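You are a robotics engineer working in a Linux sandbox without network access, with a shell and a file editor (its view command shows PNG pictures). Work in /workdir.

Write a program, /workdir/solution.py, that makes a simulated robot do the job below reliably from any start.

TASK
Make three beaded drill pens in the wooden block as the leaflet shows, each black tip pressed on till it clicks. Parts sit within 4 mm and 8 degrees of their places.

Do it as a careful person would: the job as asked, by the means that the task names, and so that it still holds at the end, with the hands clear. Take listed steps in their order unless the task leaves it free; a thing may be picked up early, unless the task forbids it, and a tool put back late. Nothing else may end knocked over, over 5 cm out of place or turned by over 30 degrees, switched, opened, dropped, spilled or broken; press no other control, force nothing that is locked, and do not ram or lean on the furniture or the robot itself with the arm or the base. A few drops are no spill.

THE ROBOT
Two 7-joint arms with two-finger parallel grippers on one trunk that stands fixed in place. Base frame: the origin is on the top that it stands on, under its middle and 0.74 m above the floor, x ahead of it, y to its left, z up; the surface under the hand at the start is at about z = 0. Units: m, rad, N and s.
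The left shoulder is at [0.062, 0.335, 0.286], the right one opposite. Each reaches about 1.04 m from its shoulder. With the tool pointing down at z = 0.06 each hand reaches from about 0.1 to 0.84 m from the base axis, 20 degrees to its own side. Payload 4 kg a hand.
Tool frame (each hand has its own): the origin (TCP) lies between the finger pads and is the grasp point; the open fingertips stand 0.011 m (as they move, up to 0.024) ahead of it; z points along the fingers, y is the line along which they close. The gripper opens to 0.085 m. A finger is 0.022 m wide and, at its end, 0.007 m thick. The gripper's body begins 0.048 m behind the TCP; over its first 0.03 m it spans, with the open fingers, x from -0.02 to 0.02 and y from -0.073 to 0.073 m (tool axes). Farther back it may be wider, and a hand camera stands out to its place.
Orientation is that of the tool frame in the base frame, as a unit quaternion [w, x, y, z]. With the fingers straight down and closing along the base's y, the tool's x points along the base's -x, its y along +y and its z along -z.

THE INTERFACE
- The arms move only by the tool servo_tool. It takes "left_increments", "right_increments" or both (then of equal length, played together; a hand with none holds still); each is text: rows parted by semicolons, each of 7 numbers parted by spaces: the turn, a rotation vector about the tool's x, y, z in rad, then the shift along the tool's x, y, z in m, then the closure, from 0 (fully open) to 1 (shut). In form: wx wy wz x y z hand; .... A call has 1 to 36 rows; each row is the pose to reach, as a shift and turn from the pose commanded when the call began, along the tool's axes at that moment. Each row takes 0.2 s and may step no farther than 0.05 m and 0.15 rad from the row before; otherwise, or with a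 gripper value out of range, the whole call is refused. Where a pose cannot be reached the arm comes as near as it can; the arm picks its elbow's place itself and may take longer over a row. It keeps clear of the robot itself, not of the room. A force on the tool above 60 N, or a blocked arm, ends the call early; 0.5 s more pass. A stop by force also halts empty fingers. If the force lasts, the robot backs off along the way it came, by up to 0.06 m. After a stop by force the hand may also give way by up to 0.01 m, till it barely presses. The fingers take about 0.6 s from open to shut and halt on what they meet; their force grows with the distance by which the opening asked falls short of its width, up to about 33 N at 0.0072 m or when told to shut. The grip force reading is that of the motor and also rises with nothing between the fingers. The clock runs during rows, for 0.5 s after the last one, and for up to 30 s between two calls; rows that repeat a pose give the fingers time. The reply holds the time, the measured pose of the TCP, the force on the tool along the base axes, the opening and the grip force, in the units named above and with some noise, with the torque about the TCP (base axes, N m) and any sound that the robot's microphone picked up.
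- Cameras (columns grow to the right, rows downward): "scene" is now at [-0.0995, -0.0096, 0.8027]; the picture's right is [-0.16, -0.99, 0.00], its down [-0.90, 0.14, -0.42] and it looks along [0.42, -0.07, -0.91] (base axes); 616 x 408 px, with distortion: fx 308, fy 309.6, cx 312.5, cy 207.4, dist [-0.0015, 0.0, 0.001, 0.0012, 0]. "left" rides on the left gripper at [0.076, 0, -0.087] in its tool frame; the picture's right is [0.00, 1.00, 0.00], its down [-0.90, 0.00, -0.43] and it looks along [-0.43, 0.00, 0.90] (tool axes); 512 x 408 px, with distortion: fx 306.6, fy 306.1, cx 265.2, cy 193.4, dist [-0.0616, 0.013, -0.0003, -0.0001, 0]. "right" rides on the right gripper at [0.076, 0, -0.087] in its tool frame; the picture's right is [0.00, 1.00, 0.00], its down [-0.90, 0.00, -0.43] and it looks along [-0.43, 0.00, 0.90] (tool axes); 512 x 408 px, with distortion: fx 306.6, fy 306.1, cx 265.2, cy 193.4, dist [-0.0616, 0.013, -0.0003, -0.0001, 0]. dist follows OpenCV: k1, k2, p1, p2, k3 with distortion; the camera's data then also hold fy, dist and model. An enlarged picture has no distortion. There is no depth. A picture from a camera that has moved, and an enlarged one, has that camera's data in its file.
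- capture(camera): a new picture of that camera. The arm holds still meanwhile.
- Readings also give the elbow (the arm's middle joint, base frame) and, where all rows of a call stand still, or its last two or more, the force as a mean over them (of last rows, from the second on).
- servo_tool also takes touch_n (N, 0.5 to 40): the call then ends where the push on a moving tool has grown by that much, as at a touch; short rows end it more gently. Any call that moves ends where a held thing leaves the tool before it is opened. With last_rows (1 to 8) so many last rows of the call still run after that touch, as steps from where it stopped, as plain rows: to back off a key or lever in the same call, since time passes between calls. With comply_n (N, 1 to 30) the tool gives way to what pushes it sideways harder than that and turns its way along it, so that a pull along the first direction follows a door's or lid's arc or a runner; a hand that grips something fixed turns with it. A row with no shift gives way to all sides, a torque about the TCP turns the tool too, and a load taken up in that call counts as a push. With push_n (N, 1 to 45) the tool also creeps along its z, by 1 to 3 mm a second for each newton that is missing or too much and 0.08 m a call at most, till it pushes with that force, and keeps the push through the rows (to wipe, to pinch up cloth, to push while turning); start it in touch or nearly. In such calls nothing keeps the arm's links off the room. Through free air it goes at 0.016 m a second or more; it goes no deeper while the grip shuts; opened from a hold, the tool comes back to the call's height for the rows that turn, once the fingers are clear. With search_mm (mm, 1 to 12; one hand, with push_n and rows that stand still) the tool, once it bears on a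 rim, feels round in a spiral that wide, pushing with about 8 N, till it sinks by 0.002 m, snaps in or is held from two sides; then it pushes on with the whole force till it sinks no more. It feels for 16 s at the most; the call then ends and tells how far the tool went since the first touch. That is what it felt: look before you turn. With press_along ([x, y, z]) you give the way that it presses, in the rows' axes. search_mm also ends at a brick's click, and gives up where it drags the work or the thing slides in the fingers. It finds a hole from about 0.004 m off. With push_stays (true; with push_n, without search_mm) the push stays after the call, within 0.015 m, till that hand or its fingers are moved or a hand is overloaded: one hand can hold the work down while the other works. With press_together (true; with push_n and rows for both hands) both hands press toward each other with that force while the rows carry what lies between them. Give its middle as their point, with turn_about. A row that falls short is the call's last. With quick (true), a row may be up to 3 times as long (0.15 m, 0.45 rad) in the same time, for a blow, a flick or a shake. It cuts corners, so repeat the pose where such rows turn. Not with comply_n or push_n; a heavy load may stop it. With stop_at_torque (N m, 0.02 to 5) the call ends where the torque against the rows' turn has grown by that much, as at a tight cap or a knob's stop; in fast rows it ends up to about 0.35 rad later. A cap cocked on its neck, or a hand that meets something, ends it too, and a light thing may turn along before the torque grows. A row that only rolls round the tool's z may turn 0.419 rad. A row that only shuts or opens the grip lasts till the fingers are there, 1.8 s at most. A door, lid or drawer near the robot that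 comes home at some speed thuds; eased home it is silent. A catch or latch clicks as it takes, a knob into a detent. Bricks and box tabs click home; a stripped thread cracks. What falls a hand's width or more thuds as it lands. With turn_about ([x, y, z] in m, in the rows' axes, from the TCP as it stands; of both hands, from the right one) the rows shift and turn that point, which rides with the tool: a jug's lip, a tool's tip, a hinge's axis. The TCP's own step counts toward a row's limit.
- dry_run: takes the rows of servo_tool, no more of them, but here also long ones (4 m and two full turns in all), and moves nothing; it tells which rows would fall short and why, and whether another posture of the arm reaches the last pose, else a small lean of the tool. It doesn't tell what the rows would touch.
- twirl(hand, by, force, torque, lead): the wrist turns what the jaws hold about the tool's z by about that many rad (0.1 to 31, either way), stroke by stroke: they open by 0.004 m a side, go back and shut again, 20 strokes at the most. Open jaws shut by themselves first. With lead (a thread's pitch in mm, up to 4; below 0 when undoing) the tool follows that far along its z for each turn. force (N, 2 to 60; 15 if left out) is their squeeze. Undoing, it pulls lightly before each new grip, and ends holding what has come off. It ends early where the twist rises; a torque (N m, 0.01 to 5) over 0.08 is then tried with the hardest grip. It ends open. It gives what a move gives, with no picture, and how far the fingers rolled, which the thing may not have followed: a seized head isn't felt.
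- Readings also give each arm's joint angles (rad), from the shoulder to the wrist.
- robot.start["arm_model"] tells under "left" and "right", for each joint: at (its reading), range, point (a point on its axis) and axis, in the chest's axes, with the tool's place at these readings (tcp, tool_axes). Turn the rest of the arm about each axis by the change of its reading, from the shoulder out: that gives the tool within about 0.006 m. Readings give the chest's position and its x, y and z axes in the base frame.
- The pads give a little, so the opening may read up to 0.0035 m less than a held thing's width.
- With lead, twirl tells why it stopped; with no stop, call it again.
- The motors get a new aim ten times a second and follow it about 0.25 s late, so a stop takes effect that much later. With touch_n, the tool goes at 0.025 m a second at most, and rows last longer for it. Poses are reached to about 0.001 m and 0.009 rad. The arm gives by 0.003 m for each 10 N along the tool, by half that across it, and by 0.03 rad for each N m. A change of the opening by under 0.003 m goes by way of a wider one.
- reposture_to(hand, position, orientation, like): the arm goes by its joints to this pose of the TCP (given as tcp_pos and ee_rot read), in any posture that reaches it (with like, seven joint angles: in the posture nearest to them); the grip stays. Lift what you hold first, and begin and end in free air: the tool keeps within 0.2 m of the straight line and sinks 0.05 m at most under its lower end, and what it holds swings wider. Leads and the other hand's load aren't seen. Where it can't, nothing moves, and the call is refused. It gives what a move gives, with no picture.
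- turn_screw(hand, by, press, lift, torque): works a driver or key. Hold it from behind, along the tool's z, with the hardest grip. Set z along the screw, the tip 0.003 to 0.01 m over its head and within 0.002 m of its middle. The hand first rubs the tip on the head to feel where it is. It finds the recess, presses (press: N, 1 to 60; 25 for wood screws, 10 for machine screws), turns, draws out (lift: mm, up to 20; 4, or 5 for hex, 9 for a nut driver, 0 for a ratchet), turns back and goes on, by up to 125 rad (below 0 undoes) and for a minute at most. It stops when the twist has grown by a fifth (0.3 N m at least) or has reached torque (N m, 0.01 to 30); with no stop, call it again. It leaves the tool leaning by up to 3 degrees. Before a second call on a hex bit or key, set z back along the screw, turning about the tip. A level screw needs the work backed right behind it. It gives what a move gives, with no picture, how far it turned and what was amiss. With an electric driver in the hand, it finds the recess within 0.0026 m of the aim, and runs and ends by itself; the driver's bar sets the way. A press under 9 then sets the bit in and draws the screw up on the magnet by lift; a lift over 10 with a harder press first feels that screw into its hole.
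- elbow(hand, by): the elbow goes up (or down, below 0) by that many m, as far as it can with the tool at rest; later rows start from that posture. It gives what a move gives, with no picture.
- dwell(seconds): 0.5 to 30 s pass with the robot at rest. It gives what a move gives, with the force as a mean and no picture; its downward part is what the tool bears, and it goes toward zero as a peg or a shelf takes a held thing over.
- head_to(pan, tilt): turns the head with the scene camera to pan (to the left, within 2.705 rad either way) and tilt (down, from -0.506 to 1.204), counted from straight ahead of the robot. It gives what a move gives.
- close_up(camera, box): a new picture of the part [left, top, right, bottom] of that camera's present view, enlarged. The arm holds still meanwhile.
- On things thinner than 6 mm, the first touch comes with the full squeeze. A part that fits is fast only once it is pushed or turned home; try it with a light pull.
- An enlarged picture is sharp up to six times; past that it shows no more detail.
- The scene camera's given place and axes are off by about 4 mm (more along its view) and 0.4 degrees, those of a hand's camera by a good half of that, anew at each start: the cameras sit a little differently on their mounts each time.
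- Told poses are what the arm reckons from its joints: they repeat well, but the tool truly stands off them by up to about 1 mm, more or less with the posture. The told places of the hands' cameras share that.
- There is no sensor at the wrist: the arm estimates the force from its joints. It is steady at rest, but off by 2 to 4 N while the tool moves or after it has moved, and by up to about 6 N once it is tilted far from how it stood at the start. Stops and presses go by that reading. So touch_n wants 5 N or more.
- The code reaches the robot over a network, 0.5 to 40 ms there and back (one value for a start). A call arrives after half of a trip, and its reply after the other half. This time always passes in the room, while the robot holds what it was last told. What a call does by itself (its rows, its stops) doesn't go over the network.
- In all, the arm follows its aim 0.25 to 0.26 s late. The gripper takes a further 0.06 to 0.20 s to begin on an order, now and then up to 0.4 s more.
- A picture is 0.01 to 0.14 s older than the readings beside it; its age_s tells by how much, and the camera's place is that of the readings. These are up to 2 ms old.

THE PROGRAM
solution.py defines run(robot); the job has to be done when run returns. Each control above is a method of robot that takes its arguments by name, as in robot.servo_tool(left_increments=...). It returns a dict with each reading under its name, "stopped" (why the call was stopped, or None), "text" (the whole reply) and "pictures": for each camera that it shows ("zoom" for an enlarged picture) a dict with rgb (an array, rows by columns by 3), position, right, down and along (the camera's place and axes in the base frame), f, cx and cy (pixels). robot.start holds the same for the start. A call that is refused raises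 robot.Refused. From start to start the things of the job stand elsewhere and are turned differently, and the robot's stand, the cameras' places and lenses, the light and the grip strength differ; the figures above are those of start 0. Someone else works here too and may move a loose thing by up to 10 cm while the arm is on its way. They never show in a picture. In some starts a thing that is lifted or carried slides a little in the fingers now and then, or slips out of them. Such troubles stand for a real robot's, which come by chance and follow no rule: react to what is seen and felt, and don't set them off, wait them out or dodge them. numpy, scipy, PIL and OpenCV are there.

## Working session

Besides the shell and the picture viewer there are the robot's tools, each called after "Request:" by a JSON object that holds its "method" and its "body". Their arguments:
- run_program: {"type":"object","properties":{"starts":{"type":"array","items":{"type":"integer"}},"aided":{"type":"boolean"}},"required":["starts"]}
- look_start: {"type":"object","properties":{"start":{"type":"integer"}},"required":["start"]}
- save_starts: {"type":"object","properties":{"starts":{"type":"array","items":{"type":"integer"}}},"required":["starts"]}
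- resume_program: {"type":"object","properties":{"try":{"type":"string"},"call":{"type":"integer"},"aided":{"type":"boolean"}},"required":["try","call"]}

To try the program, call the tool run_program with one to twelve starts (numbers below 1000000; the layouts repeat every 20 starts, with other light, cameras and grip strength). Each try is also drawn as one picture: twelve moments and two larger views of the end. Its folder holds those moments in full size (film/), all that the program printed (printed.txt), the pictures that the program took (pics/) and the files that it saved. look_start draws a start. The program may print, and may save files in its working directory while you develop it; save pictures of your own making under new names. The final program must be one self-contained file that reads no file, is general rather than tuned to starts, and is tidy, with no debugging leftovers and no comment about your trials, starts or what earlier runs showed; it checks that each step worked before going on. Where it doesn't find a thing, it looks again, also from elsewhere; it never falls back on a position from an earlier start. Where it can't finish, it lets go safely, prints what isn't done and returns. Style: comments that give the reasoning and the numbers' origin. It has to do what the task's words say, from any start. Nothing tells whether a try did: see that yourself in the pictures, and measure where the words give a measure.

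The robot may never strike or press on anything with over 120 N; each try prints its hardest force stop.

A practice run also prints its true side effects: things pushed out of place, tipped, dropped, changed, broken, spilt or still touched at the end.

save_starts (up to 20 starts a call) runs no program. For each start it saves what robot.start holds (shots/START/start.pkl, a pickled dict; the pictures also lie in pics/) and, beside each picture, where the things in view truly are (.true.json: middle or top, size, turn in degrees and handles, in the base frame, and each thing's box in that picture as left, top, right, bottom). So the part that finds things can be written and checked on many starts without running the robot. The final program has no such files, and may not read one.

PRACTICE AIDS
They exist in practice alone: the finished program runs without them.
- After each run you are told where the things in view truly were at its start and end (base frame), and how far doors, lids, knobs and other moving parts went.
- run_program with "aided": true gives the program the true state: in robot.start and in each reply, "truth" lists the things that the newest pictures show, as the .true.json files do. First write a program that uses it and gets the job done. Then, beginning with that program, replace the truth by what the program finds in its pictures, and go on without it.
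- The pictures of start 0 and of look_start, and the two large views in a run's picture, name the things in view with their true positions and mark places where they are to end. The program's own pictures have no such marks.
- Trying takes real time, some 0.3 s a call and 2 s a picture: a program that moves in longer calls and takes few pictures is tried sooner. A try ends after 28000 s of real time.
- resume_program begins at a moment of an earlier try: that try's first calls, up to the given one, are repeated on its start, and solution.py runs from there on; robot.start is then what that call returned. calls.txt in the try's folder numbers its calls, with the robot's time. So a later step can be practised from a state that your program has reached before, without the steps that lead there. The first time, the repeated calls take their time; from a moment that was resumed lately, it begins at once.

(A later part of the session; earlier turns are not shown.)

Request:
{"method": "run_program", "body": {"starts": [51,113,116,119,115,101,102,103,104,106,118,112]}}

```text
start 51: the program ran to its end; ended at 830 s after 682 calls; force stops 0; side effects: none; picture: runs/034_start51/film.png
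truly, at the start (base frame, m): silver pen barrel middle [0.287, 0.324, 0.034], turned 90.0 degrees; lilac pen grip middle [0.095, 0.118, 0.017], turned 51.0 degrees; red bead middle [0.455, -0.144, 0.017], turned -65.0 degrees; orange bead middle [0.407, -0.343, 0.016], turned 2.0 degrees; yellow bead middle [0.37, 0.06, 0.017], turned -3.0 degrees; silver pen barrel middle [0.287, 0.264, 0.034], turned 90.0 degrees; lilac pen grip middle [0.39, 0.129, 0.026], turned -7.0 degrees; green bead middle [0.414, -0.01, 0.017], turned -99.0 degrees; teal bead middle [0.227, 0.001, 0.016], turned -36.0 degrees; blue bead middle [0.398, -0.099, 0.017], turned -129.0 degrees; silver pen barrel middle [0.287, 0.204, 0.034], turned 90.0 degrees; lilac pen grip middle [0.243, 0.367, 0.026], turned -1.0 degrees; purple bead middle [0.468, -0.028, 0.017], turned -134.0 degrees; pink bead middle [0.313, -0.335, 0.016], turned 78.0 degrees; white bead middle [0.366, -0.134, 0.017], turned -105.0 degrees; black placer tip middle [0.33, -0.111, 0.021], turned 123.0 degrees
truly, at the end (base frame, m): silver pen barrel middle [0.315, -0.02, 0.078], turned 39.0 degrees; lilac pen grip middle [0.315, -0.02, 0.069], turned -11.0 degrees; red bead middle [0.314, 0.11, 0.095], turned -4.0 degrees; orange bead middle [0.314, 0.11, 0.109], turned 45.0 degrees; yellow bead middle [0.315, 0.109, 0.123], turned 4.0 degrees; silver pen barrel middle [0.315, 0.045, 0.078], turned 38.0 degrees; lilac pen grip middle [0.315, 0.109, 0.069], turned 9.0 degrees; green bead middle [0.314, 0.045, 0.095], turned -88.0 degrees; silver pen barrel middle [0.315, 0.11, 0.078], turned 36.0 degrees; lilac pen grip middle [0.315, 0.045, 0.069], turned 16.0 degrees; purple bead middle [0.315, -0.02, 0.095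], turned -118.0 degrees; pink bead middle [0.315, -0.02, 0.109], turned 90.0 degrees; white bead middle [0.315, -0.02, 0.123], turned -92.0 degrees; black placer tip middle [0.315, 0.045, 0.143], turned 90.0 degrees; black placer tip middle [0.315, -0.02, 0.142], turned 89.0 degrees; black placer tip middle [0.315, 0.11, 0.143], turned 90.0 degrees
Pen 1, orange bead: the right arm didn't arrive: stopped in row 12 (right hand): the held thing left the tool; the commanded pose is now the measured one.

start 113: the program ran to its end; ended at 947 s after 707 calls; force stops 0; side effects: none; picture: runs/034_start113/film.png
truly, at the start (base frame, m): silver pen barrel middle [0.286, 0.375, 0.034], turned 90.0 degrees; red bead middle [0.485, 0.032, 0.008], turned 23.0 degrees; orange bead middle [0.253, -0.203, 0.016], turned 54.0 degrees; yellow bead middle [0.38, -0.119, 0.017], turned -43.0 degrees; silver pen barrel middle [0.286, 0.315, 0.034], turned 90.0 degrees; lilac pen grip middle [0.421, 0.513, 0.017], turned 121.0 degrees; green bead middle [0.424, -0.293, 0.017], turned 120.0 degrees; teal bead middle [0.447, -0.099, 0.016], turned -79.0 degrees; blue bead middle [0.175, 0.052, 0.008], turned -50.0 degrees; silver pen barrel middle [0.286, 0.255, 0.034], turned 90.0 degrees; lilac pen grip middle [0.236, 0.169, 0.026], turned 160.0 degrees; purple bead middle [0.182, -0.35, 0.008], turned 96.0 degrees; pink bead middle [0.224, 0.128, 0.016], turned -157.0 degrees; white bead middle [0.139, 0.063, 0.008], turned 106.0 degrees; black placer tip middle [0.162, -0.032, 0.012], turned 71.0 degrees; black placer tip middle [0.416, -0.041, 0.021], turned 52.0 degrees
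truly, at the end (base frame, m): silver pen barrel middle [0.315, 0.03, 0.078], turned 17.0 degrees; lilac pen grip middle [0.315, 0.03, 0.069], turned -49.0 degrees; lilac pen grip middle [0.315, 0.095, 0.069], turned 127.0 degrees; blue bead middle [0.315, 0.095, 0.123], turned 31.0 degrees; lilac pen grip middle [0.315, 0.16, 0.069], turned 147.0 degrees; purple bead middle [0.315, 0.03, 0.095], turned 90.0 degrees; pink bead middle [0.315, 0.03, 0.109], turned -180.0 degrees; white bead middle [0.315, 0.03, 0.123], turned 92.0 degrees; black placer tip middle [0.315, 0.095, 0.142], turned 90.0 degrees; black placer tip middle [0.315, 0.16, 0.142], turned 91.0 degrees; black placer tip middle [0.315, 0.03, 0.143], turned -91.0 degrees; pink t-shirt middle [0.314, 0.635, 0.036], its own corners (two of the hem, then the upper outer ends) [[0.307, 0.699, 0.005], [0.294, 0.667, 0.006], [0.332, 0.557, 0.005], [0.282, 0.713, 0.006]], the middle of its top edge [0.346, 0.695, 0.037], 20% lying open; white washing basket middle [0.415, 0.64, 0.03], turned -90.0 degrees; yellow t-shirt middle [0.558, 0.635, 0.036], its own corners (two of the hem, then the upper outer ends) [[0.551, 0.699, 0.005], [0.538, 0.667, 0.006], [0.576, 0.557, 0.005], [0.526, 0.713, 0.006]], the middle of its top edge [0.59, 0.695, 0.037], 20% lying open

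start 116: the program ran to its end; ended at 753 s after 632 calls; force stops 0; side effects: none; picture: runs/034_start116/film.png
truly, at the start (base frame, m): silver pen barrel middle [0.286, 0.275, 0.034], turned 90.0 degrees; lilac pen grip middle [0.396, 0.307, 0.026], turned 0.0 degrees; red bead middle [0.233, -0.098, 0.017], turned 120.0 degrees; orange bead middle [0.267, -0.364, 0.016], turned -90.0 degrees; yellow bead middle [0.435, -0.046, 0.017], turned 140.0 degrees; silver pen barrel middle [0.286, 0.215, 0.034], turned 90.0 degrees; lilac pen grip middle [0.072, 0.198, 0.017], turned -75.0 degrees; green bead middle [0.306, -0.416, 0.008], turned 112.0 degrees; teal bead middle [0.459, -0.18, 0.016], turned -60.0 degrees; silver pen barrel middle [0.286, 0.155, 0.034], turned 90.0 degrees; lilac pen grip middle [0.217, 0.077, 0.026], turned -15.0 degrees; purple bead middle [0.404, -0.084, 0.017], turned -24.0 degrees; pink bead middle [0.424, 0.068, 0.016], turned -26.0 degrees; white bead middle [0.207, -0.27, 0.008], turned 67.0 degrees; black placer tip middle [0.406, -0.354, 0.021], turned -66.0 degrees; black placer tip middle [0.396, -0.239, 0.021], turned 158.0 degrees
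truly, at the end (base frame, m): silver pen barrel middle [0.315, -0.07, 0.078], turned 38.0 degrees; lilac pen grip middle [0.315, 0.06, 0.069], turned -75.0 degrees; red bead middle [0.315, 0.06, 0.095], turned 151.0 degrees; orange bead middle [0.315, 0.06, 0.109], turned -90.0 degrees; yellow bead middle [0.315, 0.06, 0.123], turned 150.0 degrees; silver pen barrel middle [0.315, -0.005, 0.078], turned 23.0 degrees; lilac pen grip middle [0.315, -0.069, 0.069], turned -104.0 degrees; teal bead middle [0.316, -0.005, 0.109], turned -89.0 degrees; blue bead middle [0.316, -0.005, 0.123], turned 0.0 degrees; silver pen barrel middle [0.315, 0.06, 0.078], turned 39.0 degrees; lilac pen grip middle [0.315, -0.005, 0.069], turned -35.0 degrees; purple bead middle [0.316, -0.07, 0.095], turned -25.0 degrees; pink bead middle [0.315, -0.07, 0.109], turned -44.0 degrees; white bead middle [0.315, -0.07, 0.123], turned 89.0 degrees; black placer tip middle [0.315, -0.07, 0.143], turned -90.0 degrees; black placer tip middle [0.315, 0.06, 0.142], turned 91.0 degrees

start 119: the program ran to its end; ended at 937 s after 697 calls; force stops 0; side effects: none; picture: runs/034_start119/film.png
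truly, at the start (base frame, m): silver pen barrel middle [0.286, 0.375, 0.034], turned 90.0 degrees; lilac pen grip middle [0.147, 0.138, 0.017], turned -68.0 degrees; red bead middle [0.516, 0.087, 0.009], turned -114.0 degrees; orange bead middle [0.159, -0.214, 0.007], turned -130.0 degrees; yellow bead middle [0.388, 0.18, 0.017], turned 166.0 degrees; silver pen barrel middle [0.286, 0.315, 0.034], turned 90.0 degrees; lilac pen grip middle [0.375, 0.305, 0.026], turned 92.0 degrees; green bead middle [0.332, -0.14, 0.017], turned -151.0 degrees; teal bead middle [0.189, 0.194, 0.007], turned -108.0 degrees; blue bead middle [0.2, 0.013, 0.008], turned 172.0 degrees; silver pen barrel middle [0.286, 0.255, 0.034], turned 90.0 degrees; purple bead middle [0.233, -0.334, 0.008], turned -158.0 degrees; pink bead middle [0.167, 0.231, 0.007], turned -169.0 degrees; white bead middle [0.422, -0.264, 0.017], turned 14.0 degrees; black placer tip middle [0.155, -0.257, 0.012], turned 38.0 degrees; black placer tip middle [0.387, 0.03, 0.021], turned 81.0 degrees
truly, at the end (base frame, m): lilac pen grip middle [0.316, 0.095, 0.069], turned -98.0 degrees; yellow bead middle [0.316, 0.16, 0.123], turned 179.0 degrees; lilac pen grip middle [0.316, 0.16, 0.069], turned 43.0 degrees; lilac pen grip middle [0.316, 0.03, 0.069], turned -6.0 degrees; purple bead middle [0.316, 0.031, 0.095], turned 177.0 degrees; pink bead middle [0.316, 0.031, 0.109], turned 180.0 degrees; white bead middle [0.316, 0.031, 0.123], turned 90.0 degrees; black placer tip middle [0.316, 0.095, 0.143], turned 90.0 degrees; black placer tip middle [0.316, 0.03, 0.142], turned 89.0 degrees; black placer tip middle [0.316, 0.16, 0.143], turned 90.0 degrees; pink t-shirt middle [0.314, 0.635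, 0.036], its own corners (two of the hem, then the upper outer ends) [[0.307, 0.699, 0.005], [0.294, 0.667, 0.006], [0.332, 0.557, 0.005], [0.282, 0.713, 0.006]], the middle of its top edge [0.346, 0.695, 0.037], 20% lying open; white washing basket middle [0.415, 0.64, 0.03], turned -90.0 degrees; yellow t-shirt middle [0.558, 0.635, 0.036], its own corners (two of the hem, then the upper outer ends) [[0.551, 0.699, 0.005], [0.538, 0.667, 0.006], [0.576, 0.557, 0.005], [0.526, 0.713, 0.006]], the middle of its top edge [0.59, 0.695, 0.037], 20% lying open

start 115: the program ran to its end; ended at 909 s after 717 calls; force stops 0; side effects: none; picture: runs/034_start115/film.png
truly, at the start (base frame, m): silver pen barrel middle [0.237, 0.424, 0.034], turned 90.0 degrees; lilac pen grip middle [0.402, 0.495, 0.026], turned 20.0 degrees; red bead middle [0.211, -0.245, 0.017], turned -142.0 degrees; orange bead middle [0.274, -0.036, 0.016], turned -43.0 degrees; yellow bead middle [0.327, 0.181, 0.017], turned 136.0 degrees; silver pen barrel middle [0.237, 0.364, 0.034], turned 90.0 degrees; green bead middle [0.183, 0.087, 0.017], turned 7.0 degrees; teal bead middle [0.378, -0.304, 0.007], turned -51.0 degrees; blue bead middle [0.32, -0.174, 0.017], turned 36.0 degrees; silver pen barrel middle [0.237, 0.304, 0.034], turned 90.0 degrees; lilac pen grip middle [0.419, 0.29, 0.026], turned 73.0 degrees; purple bead middle [0.331, -0.307, 0.008], turned 99.0 degrees; pink bead middle [0.131, 0.268, 0.007], turned -179.0 degrees; white bead middle [0.351, 0.047, 0.017], turned -139.0 degrees; black placer tip middle [0.188, -0.088, 0.021], turned -101.0 degrees; black placer tip middle [0.396, -0.09, 0.021], turned 106.0 degrees
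truly, at the end (base frame, m): lilac pen grip middle [0.265, 0.21, 0.069], turned 13.0 degrees; yellow bead middle [0.265, 0.209, 0.123], turned 151.0 degrees; silver pen barrel middle [0.265, 0.145, 0.078], turned 69.0 degrees; lilac pen grip middle [0.265, 0.079, 0.069], turned 32.0 degrees; green bead middle [0.265, 0.144, 0.095], turned 2.0 degrees; teal bead middle [0.265, 0.145, 0.109], turned -45.0 degrees; blue bead middle [0.265, 0.144, 0.123], turned 62.0 degrees; silver pen barrel middle [0.265, 0.21, 0.078], turned 51.0 degrees; lilac pen grip middle [0.265, 0.145, 0.069], turned 71.0 degrees; purple bead middle [0.265, 0.079, 0.095], turned 91.0 degrees; pink bead middle [0.265, 0.079, 0.109], turned -178.0 degrees; white bead middle [0.265, 0.079, 0.123], turned -154.0 degrees; black placer tip middle [0.265, 0.21, 0.143], turned -89.0 degrees; black placer tip middle [0.265, 0.145, 0.143], turned 90.0 degrees; black placer tip middle [0.265, 0.08, 0.143], turned 90.0 degrees; pink t-shirt middle [0.264, 0.685, 0.036], its own corners (two of the hem, then the upper outer ends) [[0.257, 0.749, 0.005], [0.244, 0.717, 0.006], [0.283, 0.607, 0.005], [0.232, 0.763, 0.006]], the middle of its top edge [0.296, 0.744, 0.037], 20% lying open
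Pen 1, lilac grip: the left arm didn't arrive: stopped in row 12 (left hand): the held thing left the tool; the commanded pose is now the measured one.

start 101: the program ran to its end; ended at 709 s after 599 calls; force stops 0; side effects: none; picture: runs/034_start101/film.png
truly, at the start (base frame, m): silver pen barrel middle [0.236, 0.225, 0.034], turned 90.0 degrees; lilac pen grip middle [0.324, 0.09, 0.026], turned 145.0 degrees; red bead middle [0.138, -0.203, 0.008], turned 95.0 degrees; orange bead middle [0.408, -0.122, 0.016], turned -56.0 degrees; yellow bead middle [0.348, -0.179, 0.017], turned -35.0 degrees; silver pen barrel middle [0.236, 0.165, 0.034], turned 90.0 degrees; lilac pen grip middle [0.396, 0.184, 0.026], turned -58.0 degrees; green bead middle [0.18, -0.013, 0.017], turned 8.0 degrees; teal bead middle [0.355, -0.005, 0.016], turned 23.0 degrees; blue bead middle [0.383, -0.339, 0.017], turned -7.0 degrees; silver pen barrel middle [0.236, 0.105, 0.034], turned 90.0 degrees; lilac pen grip middle [0.371, 0.363, 0.017], turned 164.0 degrees; purple bead middle [0.414, -0.216, 0.017], turned 63.0 degrees; pink bead middle [0.135, -0.245, 0.007], turned -2.0 degrees; white bead middle [0.183, -0.314, 0.017], turned 98.0 degrees; black placer tip middle [0.387, -0.374, 0.021], turned -70.0 degrees
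truly, at the end (base frame, m): silver pen barrel middle [0.265, -0.12, 0.078], turned 36.0 degrees; lilac pen grip middle [0.265, 0.01, 0.069], turned 158.0 degrees; yellow bead middle [0.265, 0.01, 0.123], turned 3.0 degrees; silver pen barrel middle [0.265, -0.055, 0.078], turned 36.0 degrees; lilac pen grip middle [0.265, -0.055, 0.069], turned -117.0 degrees; green bead middle [0.265, -0.055, 0.095], turned 27.0 degrees; teal bead middle [0.265, -0.055, 0.109], turned 0.0 degrees; blue bead middle [0.265, -0.055, 0.123], turned -59.0 degrees; silver pen barrel middle [0.265, 0.01, 0.078], turned 35.0 degrees; lilac pen grip middle [0.265, -0.12, 0.069], turned -93.0 degrees; purple bead middle [0.265, -0.12, 0.095], turned 61.0 degrees; pink bead middle [0.265, -0.12, 0.109], turned 1.0 degrees; white bead middle [0.265, -0.12, 0.123], turned 91.0 degrees; black placer tip middle [0.265, -0.055, 0.142], turned -90.0 degrees; black placer tip middle [0.265, -0.12, 0.143], turned -90.0 degrees; black placer tip middle [0.265, 0.01, 0.143], turned -90.0 degrees

start 102: the program ran to its end; ended at 1876 s after 1345 calls; force stops 0; side effects: none; picture: runs/034_start102/film.png
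truly, at the start (base frame, m): silver pen barrel middle [0.236, 0.424, 0.034], turned 90.0 degrees; lilac pen grip middle [0.387, 0.416, 0.026], turned -131.0 degrees; red bead middle [0.383, 0.078, 0.017], turned -165.0 degrees; orange bead middle [0.33, 0.043, 0.016], turned -107.0 degrees; yellow bead middle [0.227, -0.105, 0.017], turned -46.0 degrees; silver pen barrel middle [0.237, 0.364, 0.034], turned 90.0 degrees; lilac pen grip middle [0.368, 0.296, 0.026], turned -59.0 degrees; green bead middle [0.402, 0.027, 0.017], turned 16.0 degrees; teal bead middle [0.409, -0.215, 0.016], turned 97.0 degrees; blue bead middle [0.14, -0.118, 0.008], turned -138.0 degrees; silver pen barrel middle [0.237, 0.304, 0.034], turned 90.0 degrees; lilac pen grip middle [0.328, 0.403, 0.026], turned -90.0 degrees; purple bead middle [0.371, 0.191, 0.017], turned 49.0 degrees; pink bead middle [0.127, 0.271, 0.007], turned 111.0 degrees; white bead middle [0.15, 0.057, 0.008], turned 45.0 degrees; black placer tip middle [0.175, -0.27, 0.012], turned -36.0 degrees
truly, at the end (base frame, m): silver pen barrel middle [0.268, 0.081, 0.078], turned 71.0 degrees; lilac pen grip middle [0.268, 0.081, 0.069], turned -111.0 degrees; lilac pen grip middle [0.267, 0.147, 0.069], turned -87.0 degrees; blue bead middle [0.267, 0.146, 0.123], turned -64.0 degrees; lilac pen grip middle [0.266, 0.212, 0.069], turned -108.0 degrees; purple bead middle [0.267, 0.082, 0.095], turned 32.0 degrees; pink bead middle [0.268, 0.081, 0.109], turned 88.0 degrees; white bead middle [0.268, 0.082, 0.123], turned 30.0 degrees; black placer tip middle [0.267, 0.147, 0.142], turned -89.0 degrees; black placer tip middle [0.267, 0.212, 0.143], turned -91.0 degrees; black placer tip middle [0.44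, 0.038, 0.007], turned 177.0 degrees; pink t-shirt middle [0.264, 0.685, 0.036], its own corners (two of the hem, then the upper outer ends) [[0.257, 0.749, 0.005], [0.244, 0.717, 0.006], [0.283, 0.607, 0.005], [0.232, 0.763, 0.006]], the middle of its top edge [0.296, 0.744, 0.037], 20% lying open; white washing basket middle [0.365, 0.69, 0.03], turned -90.0 degrees; yellow t-shirt middle [0.508, 0.685, 0.036], its own corners (two of the hem, then the upper outer ends) [[0.501, 0.749, 0.005], [0.488, 0.717, 0.006], [0.527, 0.607, 0.005], [0.476, 0.763, 0.006]], the middle of its top edge [0.54, 0.744, 0.037], 20% lying open
Pen 2, blue bead: the left arm didn't arrive: stopped in row 14 (left hand): the held thing left the tool; the commanded pose is now the measured one.
Pen 1, black tip: lifting the black tip: stopped in row 4 (left hand): the held thing left the tool; the commanded pose is now the measured one.
Pen 3, black tip: there is no room to take hold of the black tip.
Pen 3, black tip: there is no room to take hold of the black tip.
Pen 3, black tip: there is no room to take hold of the black tip.
Pen 3, black tip: there is no room to take hold of the black tip.
Pen 3, black tip: there is no room to take hold of the black tip.
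Pen 3, black tip: there is no room to take hold of the black tip.
Pen 3, black tip: there is no room to take hold of the black tip.
Not done: pen 3 from the left lacks its black tip

start 103: the program ran to its end; ended at 997 s after 733 calls; force stops 0; side effects: none; picture: runs/034_start103/film.png
truly, at the start (base frame, m): silver pen barrel middle [0.287, 0.224, 0.034], turned 90.0 degrees; lilac pen grip middle [0.468, 0.362, 0.014], turned 130.0 degrees; red bead middle [0.467, -0.152, 0.017], turned 113.0 degrees; orange bead middle [0.46, 0.094, 0.016], turned -20.0 degrees; yellow bead middle [0.441, -0.087, 0.017], turned -157.0 degrees; silver pen barrel middle [0.287, 0.164, 0.034], turned 90.0 degrees; lilac pen grip middle [0.421, 0.054, 0.026], turned 133.0 degrees; green bead middle [0.234, -0.335, 0.017], turned 48.0 degrees; teal bead middle [0.186, -0.27, 0.007], turned -133.0 degrees; blue bead middle [0.474, -0.046, 0.017], turned 45.0 degrees; silver pen barrel middle [0.287, 0.104, 0.034], turned 90.0 degrees; lilac pen grip middle [0.463, 0.233, 0.026], turned 49.0 degrees; purple bead middle [0.203, -0.137, 0.008], turned 94.0 degrees; pink bead middle [0.354, -0.35, 0.016], turned 148.0 degrees; white bead middle [0.205, -0.201, 0.008], turned 62.0 degrees; black placer tip middle [0.437, -0.421, 0.021], turned 94.0 degrees
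truly, at the end (base frame, m): silver pen barrel middle [0.315, -0.121, 0.078], turned 51.0 degrees; lilac pen grip middle [0.315, -0.121, 0.069], turned 80.0 degrees; red bead middle [0.314, 0.01, 0.095], turned 121.0 degrees; orange bead middle [0.314, 0.01, 0.109], turned -45.0 degrees; yellow bead middle [0.315, 0.009, 0.123], turned -150.0 degrees; silver pen barrel middle [0.314, -0.056, 0.078], turned 36.0 degrees; lilac pen grip middle [0.315, 0.009, 0.069], turned 132.0 degrees; blue bead middle [0.314, -0.055, 0.123], turned 30.0 degrees; silver pen barrel middle [0.314, 0.009, 0.078], turned 25.0 degrees; lilac pen grip middle [0.314, -0.056, 0.069], turned -30.0 degrees; purple bead middle [0.315, -0.121, 0.095], turned 148.0 degrees; pink bead middle [0.314, -0.121, 0.109], turned 135.0 degrees; white bead middle [0.315, -0.12, 0.123], turned 90.0 degrees; black placer tip middle [0.314, 0.009, 0.143], turned 88.0 degrees; black placer tip middle [0.314, -0.056, 0.143], turned -91.0 degrees; black placer tip middle [0.315, -0.121, 0.143], turned -89.0 degrees

start 104: the program ran to its end; ended at 816 s after 678 calls; force stops 0; side effects: none; picture: runs/034_start104/film.png
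truly, at the start (base frame, m): silver pen barrel middle [0.286, 0.375, 0.034], turned 90.0 degrees; lilac pen grip middle [0.164, 0.249, 0.017], turned -175.0 degrees; red bead middle [0.386, -0.241, 0.017], turned -155.0 degrees; orange bead middle [0.47, 0.244, 0.016], turned -74.0 degrees; yellow bead middle [0.293, -0.244, 0.017], turned 155.0 degrees; silver pen barrel middle [0.286, 0.315, 0.034], turned 90.0 degrees; lilac pen grip middle [0.474, 0.287, 0.026], turned -52.0 degrees; green bead middle [0.448, -0.318, 0.008], turned -150.0 degrees; teal bead middle [0.354, -0.319, 0.007], turned -140.0 degrees; blue bead middle [0.461, -0.026, 0.017], turned -16.0 degrees; silver pen barrel middle [0.286, 0.255, 0.034], turned 90.0 degrees; lilac pen grip middle [0.407, 0.414, 0.026], turned -132.0 degrees; purple bead middle [0.192, -0.137, 0.008], turned 90.0 degrees; pink bead middle [0.459, -0.16, 0.016], turned 96.0 degrees; white bead middle [0.41, 0.064, 0.017], turned 96.0 degrees; black placer tip middle [0.347, -0.136, 0.021], turned -139.0 degrees
truly, at the end (base frame, m): silver pen barrel middle [0.315, 0.03, 0.078], turned 38.0 degrees; lilac pen grip middle [0.315, 0.095, 0.069], turned 157.0 degrees; red bead middle [0.315, 0.159, 0.095], turned -146.0 degrees; orange bead middle [0.316, 0.16, 0.109], turned -90.0 degrees; yellow bead middle [0.316, 0.16, 0.123], turned 150.0 degrees; silver pen barrel middle [0.315, 0.095, 0.078], turned 22.0 degrees; lilac pen grip middle [0.315, 0.03, 0.069], turned -128.0 degrees; teal bead middle [0.316, 0.095, 0.109], turned 178.0 degrees; blue bead middle [0.316, 0.095, 0.123], turned -30.0 degrees; silver pen barrel middle [0.315, 0.16, 0.078], turned 22.0 degrees; lilac pen grip middle [0.315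, 0.16, 0.069], turned 156.0 degrees; purple bead middle [0.314, 0.03, 0.095], turned 64.0 degrees; pink bead middle [0.315, 0.03, 0.109], turned 90.0 degrees; white bead middle [0.315, 0.03, 0.123], turned 90.0 degrees; black placer tip middle [0.315, 0.16, 0.143], turned -90.0 degrees; black placer tip middle [0.315, 0.03, 0.142], turned 89.0 degrees

start 106: the program ran to its end; ended at 1228 s after 748 calls; force stops 0; side effects: none; picture: runs/034_start106/film.png
truly, at the start (base frame, m): silver pen barrel middle [0.236, 0.425, 0.034], turned 90.0 degrees; lilac pen grip middle [0.397, 0.372, 0.026], turned 121.0 degrees; red bead middle [0.258, -0.265, 0.008], turned 80.0 degrees; orange bead middle [0.23, -0.045, 0.016], turned 91.0 degrees; yellow bead middle [0.108, 0.134, 0.008], turned 102.0 degrees; silver pen barrel middle [0.236, 0.365, 0.034], turned 90.0 degrees; lilac pen grip middle [0.386, 0.315, 0.026], turned -56.0 degrees; green bead middle [0.386, -0.235, 0.017], turned 99.0 degrees; teal bead middle [0.398, -0.057, 0.016], turned -40.0 degrees; blue bead middle [0.153, -0.07, 0.008], turned 118.0 degrees; silver pen barrel middle [0.236, 0.305, 0.034], turned 90.0 degrees; purple bead middle [0.27, -0.114, 0.017], turned -34.0 degrees; pink bead middle [0.355, 0.246, 0.016], turned 47.0 degrees; white bead middle [0.36, 0.187, 0.017], turned 141.0 degrees; black placer tip middle [0.408, -0.133, 0.021], turned 116.0 degrees; black placer tip middle [0.085, -0.235, 0.012], turned 112.0 degrees
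truly, at the end (base frame, m): silver pen barrel middle [0.265, 0.08, 0.078], turned 36.0 degrees; lilac pen grip middle [0.264, 0.145, 0.069], turned 164.0 degrees; red bead middle [0.435, 0.017, 0.009], turned -158.0 degrees; orange bead middle [0.23, -0.045, 0.016], turned 91.0 degrees; yellow bead middle [0.108, 0.134, 0.008], turned 102.0 degrees; silver pen barrel middle [0.265, 0.145, 0.078], turned 54.0 degrees; lilac pen grip middle [0.265, 0.21, 0.069], turned -27.0 degrees; green bead middle [0.386, -0.235, 0.017], turned 99.0 degrees; teal bead middle [0.398, -0.057, 0.016], turned -40.0 degrees; blue bead middle [0.153, -0.07, 0.008], turned 118.0 degrees; silver pen barrel middle [0.265, 0.21, 0.078], turned 53.0 degrees; lilac pen grip middle [0.266, 0.08, 0.069], turned 140.0 degrees; purple bead middle [0.27, -0.114, 0.017], turned -34.0 degrees; pink bead middle [0.355, 0.246, 0.016], turned 47.0 degrees; white bead middle [0.36, 0.187, 0.017], turned 141.0 degrees; black placer tip middle [0.408, -0.133, 0.021], turned 116.0 degrees
Pen 1, red bead: the left arm didn't arrive: stopped (left hand): the held thing left the tool; the commanded pose is now the measured one.
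Pen 1, red bead: there is no room to take hold of the red bead.
Pen 1, red bead: there is no room to take hold of the red bead.
Pen 1, red bead: there is no room to take hold of the red bead.
Pen 1, red bead: there is no room to take hold of the red bead.
Stopped: no red part is to be found.
Not done: pen 1 from the left lacks its red bead, orange bead, yellow bead, black tip
Not done: pen 2 from the left lacks its green bead, teal bead, blue bead, black tip
Not done: pen 3 from the left lacks its purple bead, pink bead, white bead, black tip

start 118: the program ran to its end; ended at 995 s after 812 calls; force stops 0; side effects: none; picture: runs/034_start118/film.png
truly, at the start (base frame, m): silver pen barrel middle [0.237, 0.374, 0.034], turned 90.0 degrees; lilac pen grip middle [0.329, 0.411, 0.026], turned -50.0 degrees; red bead middle [0.348, -0.281, 0.017], turned -22.0 degrees; orange bead middle [0.301, -0.138, 0.016], turned -42.0 degrees; yellow bead middle [0.252, -0.199, 0.017], turned 90.0 degrees; silver pen barrel middle [0.237, 0.314, 0.034], turned 90.0 degrees; lilac pen grip middle [0.152, 0.232, 0.017], turned 168.0 degrees; green bead middle [0.386, -0.148, 0.017], turned -118.0 degrees; teal bead middle [0.123, -0.056, 0.007], turned -128.0 degrees; blue bead middle [0.177, -0.319, 0.008], turned 87.0 degrees; silver pen barrel middle [0.237, 0.254, 0.034], turned 90.0 degrees; lilac pen grip middle [0.346, 0.349, 0.026], turned -167.0 degrees; purple bead middle [0.363, -0.026, 0.017], turned -178.0 degrees; pink bead middle [0.15, 0.139, 0.007], turned -119.0 degrees; white bead middle [0.245, -0.339, 0.008], turned 106.0 degrees; black placer tip middle [0.375, -0.379, 0.012], turned 176.0 degrees
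truly, at the end (base frame, m): silver pen barrel middle [0.265, 0.03, 0.078], turned 61.0 degrees; lilac pen grip middle [0.265, 0.16, 0.069], turned 2.0 degrees; orange bead middle [0.266, 0.16, 0.109], turned 0.0 degrees; yellow bead middle [0.266, 0.16, 0.123], turned -149.0 degrees; silver pen barrel middle [0.265, 0.095, 0.078], turned 36.0 degrees; lilac pen grip middle [0.265, 0.03, 0.069], turned 177.0 degrees; green bead middle [0.265, 0.094, 0.095], turned -60.0 degrees; teal bead middle [0.265, 0.095, 0.109], turned -90.0 degrees; blue bead middle [0.266, 0.095, 0.123], turned 63.0 degrees; silver pen barrel middle [0.265, 0.16, 0.078], turned 36.0 degrees; lilac pen grip middle [0.265, 0.095, 0.069], turned -130.0 degrees; purple bead middle [0.265, 0.031, 0.095], turned -150.0 degrees; pink bead middle [0.265, 0.03, 0.109], turned -134.0 degrees; white bead middle [0.265, 0.03, 0.123], turned 176.0 degrees; black placer tip middle [0.265, 0.095, 0.143], turned 90.0 degrees; black placer tip middle [0.265, 0.16, 0.143], turned -90.0 degrees
Pen 1, yellow bead: the left arm didn't arrive: stopped in row 3 (left hand): the held thing left the tool; the commanded pose is now the measured one.
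Pen 2, black tip: the right arm didn't arrive: stopped in row 16 (right hand): the held thing left the tool; the commanded pose is now the measured one.

start 112: the program ran to its end; ended at 1101 s after 844 calls; force stops 0; side effects: none; picture: runs/034_start112/film.png
truly, at the start (base frame, m): silver pen barrel middle [0.286, 0.425, 0.034], turned 90.0 degrees; lilac pen grip middle [0.294, 0.455, 0.026], turned -94.0 degrees; red bead middle [0.127, 0.175, 0.008], turned 116.0 degrees; orange bead middle [0.168, 0.29, 0.007], turned 33.0 degrees; yellow bead middle [0.186, -0.1, 0.008], turned 119.0 degrees; silver pen barrel middle [0.286, 0.365, 0.034], turned 90.0 degrees; lilac pen grip middle [0.402, 0.529, 0.026], turned -11.0 degrees; green bead middle [0.423, 0.084, 0.017], turned 119.0 degrees; teal bead middle [0.2, -0.023, 0.009], turned -97.0 degrees; blue bead middle [0.391, 0.049, 0.017], turned 9.0 degrees; silver pen barrel middle [0.286, 0.305, 0.034], turned 90.0 degrees; lilac pen grip middle [0.459, 0.562, 0.014], turned -17.0 degrees; purple bead middle [0.371, -0.231, 0.017], turned -114.0 degrees; pink bead middle [0.427, -0.081, 0.016], turned -145.0 degrees; white bead middle [0.163, 0.233, 0.008], turned 165.0 degrees; black placer tip middle [0.317, -0.024, 0.021], turned -80.0 degrees
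truly, at the end (base frame, m): silver pen barrel middle [0.315, 0.08, 0.078], turned 46.0 degrees; lilac pen grip middle [0.315, 0.145, 0.069], turned -61.0 degrees; orange bead middle [0.315, 0.21, 0.109], turned 1.0 degrees; yellow bead middle [0.315, 0.21, 0.123], turned 119.0 degrees; silver pen barrel middle [0.315, 0.145, 0.078], turned 38.0 degrees; lilac pen grip middle [0.315, 0.21, 0.069], turned -23.0 degrees; green bead middle [0.315, 0.145, 0.095], turned 117.0 degrees; teal bead middle [0.316, 0.145, 0.109], turned 134.0 degrees; blue bead middle [0.315, 0.145, 0.123], turned 26.0 degrees; silver pen barrel middle [0.315, 0.21, 0.078], turned 37.0 degrees; lilac pen grip middle [0.315, 0.08, 0.069], turned -153.0 degrees; purple bead middle [0.315, 0.08, 0.095], turned -93.0 degrees; pink bead middle [0.315, 0.08, 0.109], turned -135.0 degrees; white bead middle [0.315, 0.08, 0.123], turned 150.0 degrees; black placer tip middle [0.315, 0.21, 0.143], turned 90.0 degrees; black placer tip middle [0.315, 0.145, 0.142], turned -90.0 degrees
Pen 2, black tip: the left arm didn't arrive: stopped in row 9 (left hand): the held thing left the tool; the commanded pose is now the measured one.
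```

```bash
cd /workdir
n=$(grep -n -m1 TROUBLE runs/034_start106/trace.txt | cut -d: -f1); sed -n "$((n-3)),$((n+32))p" runs/034_start106/trace.txt | cut -c1-200; echo; n=$(grep -n -m1 'no room' runs/034_start102/trace.txt | cut -d: -f1); sed -n "$((n-14)),$((n+2))p" runs/034_start102/trace.txt | cut -c1-200
```

```text
 463.5 joint_route left 8 
 472.4    call 349 reposture_to l {} stop: None z 172.4 F [-0.9  0.5  1.6] w 7.7 heard: thud
 473.1    call 350 reposture_to l {} stop: stopped (left hand): the held thing left the tool; the commanded pose is now the measured one z 172.2 F [-0.8 -0.4  1. ] w 7.7
 473.1 !! TROUBLE in carry - the left arm didn't arrive: stopped (left hand): the held thing left the tool; the commanded pose is now the measured one (call 350)
 480.8    fit#39 survey block n=1 score 0.81 mm [ 0.  0. -0.] deg [0. 0. 0.]
 480.8    fit#40 survey board n=2 score 0.76 mm [ 0. -0. -0.] deg [-0. -0. -0.]
 480.8 notice bla[408,-133,21]:0.59 bla[83,-236,12]:0.55 bla[208,-128,21]:0.54 yel[107,134,8]:0.49 pin[354,246,15]:0.48 ora[229,-45,15]:0.45 pur[269,-114,16]:0.45 whi[360,187,16]:0.43 gre[385,-236,16]
 480.8 plan_for red[434, 16, 8]L:0.40 -> None [22s cpu]
 516.4 look_at right [433.7  16.4   8.3] 
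 516.4    fit#41 inspect tall n=2 score 0.28 mm [1.6 1.7 0. ] deg [ 0.  -0.   1.4]
 516.4    fit#42 inspect tall n=2 score 0.33 mm [ 1.9  0.9 -0. ] deg [ 0.  -0.   4.9]
 516.4    fit#43 inspect tall n=7 score 0.41 mm [-0.4  0.6 -1.9] deg [ 5.   0.1 -0. ]
 516.4    fit#44 inspect tall n=7 score 0.40 mm [-0.5 -0.7  2.4] deg [3.1 0.5 0. ]
 516.4    fit#45 inspect tall n=12 score 0.51 mm [ 0.7 -1.1 -1. ] deg [5.4 8.3 8. ]
 516.4    fit#46 inspect tall n=12 score 0.74 mm [-0.3 -1.9  0.2] deg [-17.3  10.8  -6.9]
 516.4    fit#47 inspect tall n=3 score 0.78 mm [-0.4  0.1 -0.2] deg [ 0.8  0.3 -0.4]
 516.4 inspect True red[436, 18, 9]L:1.00 slope 45 
 516.4 plan_for red[436, 18, 9]L:1.00 -> None [23s cpu]
 516.4 slide False red[436, 18, 9]L:1.00 
 516.4 plan_for red[436, 18, 9]L:1.00 -> None [22s cpu]
 516.4 !! TROUBLE in reach_for - there is no room to take hold of the red bead (call 374)
 553.0    fit#48 survey block n=1 score 0.81 mm [ 0.1 -0.1 -0. ] deg [ 0. -0.  0.]
 553.0    fit#49 survey board n=2 score 0.76 mm [ 0.1 -0.1  0. ] deg [ 0. -0.  0.]
 553.0 notice bla[408,-133,21]:0.64 bla[84,-236,12]:0.56 bla[209,-128,21]:0.54 yel[107,134,8]:0.49 pin[354,246,15]:0.48 pur[269,-114,16]:0.47 ora[229,-45,15]:0.47 gre[385,-236,16]:0.43 whi[360,187,16]
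 553.0 plan_for red[434, 16, 8]L:0.29 -> None [19s cpu]
 589.1 look_at right [434.2  16.4   8.2] 
 589.1    fit#50 inspect tall n=2 score 0.28 mm [1.  2.1 0. ] deg [-0.  -0.   3.2]
 589.1    fit#51 inspect tall n=2 score 0.33 mm [ 1.4  1.1 -0. ] deg [ 0.  -0.   6.2]
 589.1    fit#52 inspect tall n=7 score 0.41 mm [-0.2  1.  -1.4] deg [ 5.   0.3 -0. ]
 589.1    fit#53 inspect tall n=7 score 0.41 mm [-0.4 -0.9  1.8] deg [4.4 0.8 0. ]
 589.1    fit#54 inspect tall n=12 score 0.47 mm [ 0.3 -0.6 -1.4] deg [6.  7.9 6. ]
 589.1    fit#55 inspect tall n=3 score 0.51 mm [0.3 0.  0.2] deg [-0.7  0.6 -8.5]
 589.1    fit#56 inspect tall n=12 score 0.78 mm [ 1.1 -1.9 -0. ] deg [-16.6  10.9  -7. ]
 589.1 inspect True red[436, 18, 9]L:1.00 slope 44 
 589.1 plan_for red[436, 18, 9]L:1.00 -> None [20s cpu]
 589.1 slide False red[436, 18, 9]L:1.00 

 892.9 look_on_pen rise 0.5 yaw 0.0 
 892.9 add ===== pen 1 black True (call 722) [5s cpu]
 892.9 plan_for bla[435, 20, 8]L:0.48 -> None [8s cpu]
 905.9 look_at left [435.1  20.2   7.6] 
 905.9    fit#92 inspect tip n=8 score 0.24 mm [-0.4  6.5  0. ] deg [ -0.    0.  -15.4]
 905.9    fit#93 inspect tip n=16 score 0.28 mm [ 1.3  0.1 -0. ] deg [-0.   0.  -4.9]
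 905.9    fit#94 inspect tip n=8 score 0.29 mm [ 0.7  6.7 -0. ] deg [  0.   -0.  -11.2]
 905.9    fit#95 inspect tip n=48 score 0.48 mm [ 1.  -0.6 -0.1] deg [-38.4   0.9  23.4]
 905.9    fit#96 inspect tip n=16 score 0.53 mm [-0.   0.  -0.4] deg [-2.9 -1.3  3.5]
 905.9    fit#97 inspect tip n=48 score 0.73 mm [ 0.9 -0.7 -0.3] deg [ -4.7   0.  -21.9]
 905.9 inspect True bla[435, 21, 7]L:1.00 slope 1 [3s cpu]
 905.9 plan_for bla[435, 21, 7]L:1.00 -> None [9s cpu]
 905.9 slide False bla[435, 21, 7]L:1.00 
 905.9 plan_for bla[435, 21, 7]L:1.00 -> None [8s cpu]
 905.9 !! TROUBLE in reach_for - there is no room to take hold of the black tip (call 728)
 934.4    fit#98 survey block n=1 score 0.81 mm [-0.   0.1  0. ] deg [ 0.  0. -0.]
 934.4    fit#99 survey board n=2 score 0.77 mm [0. 0. 0.] deg [ 0.  0. -0.]
```

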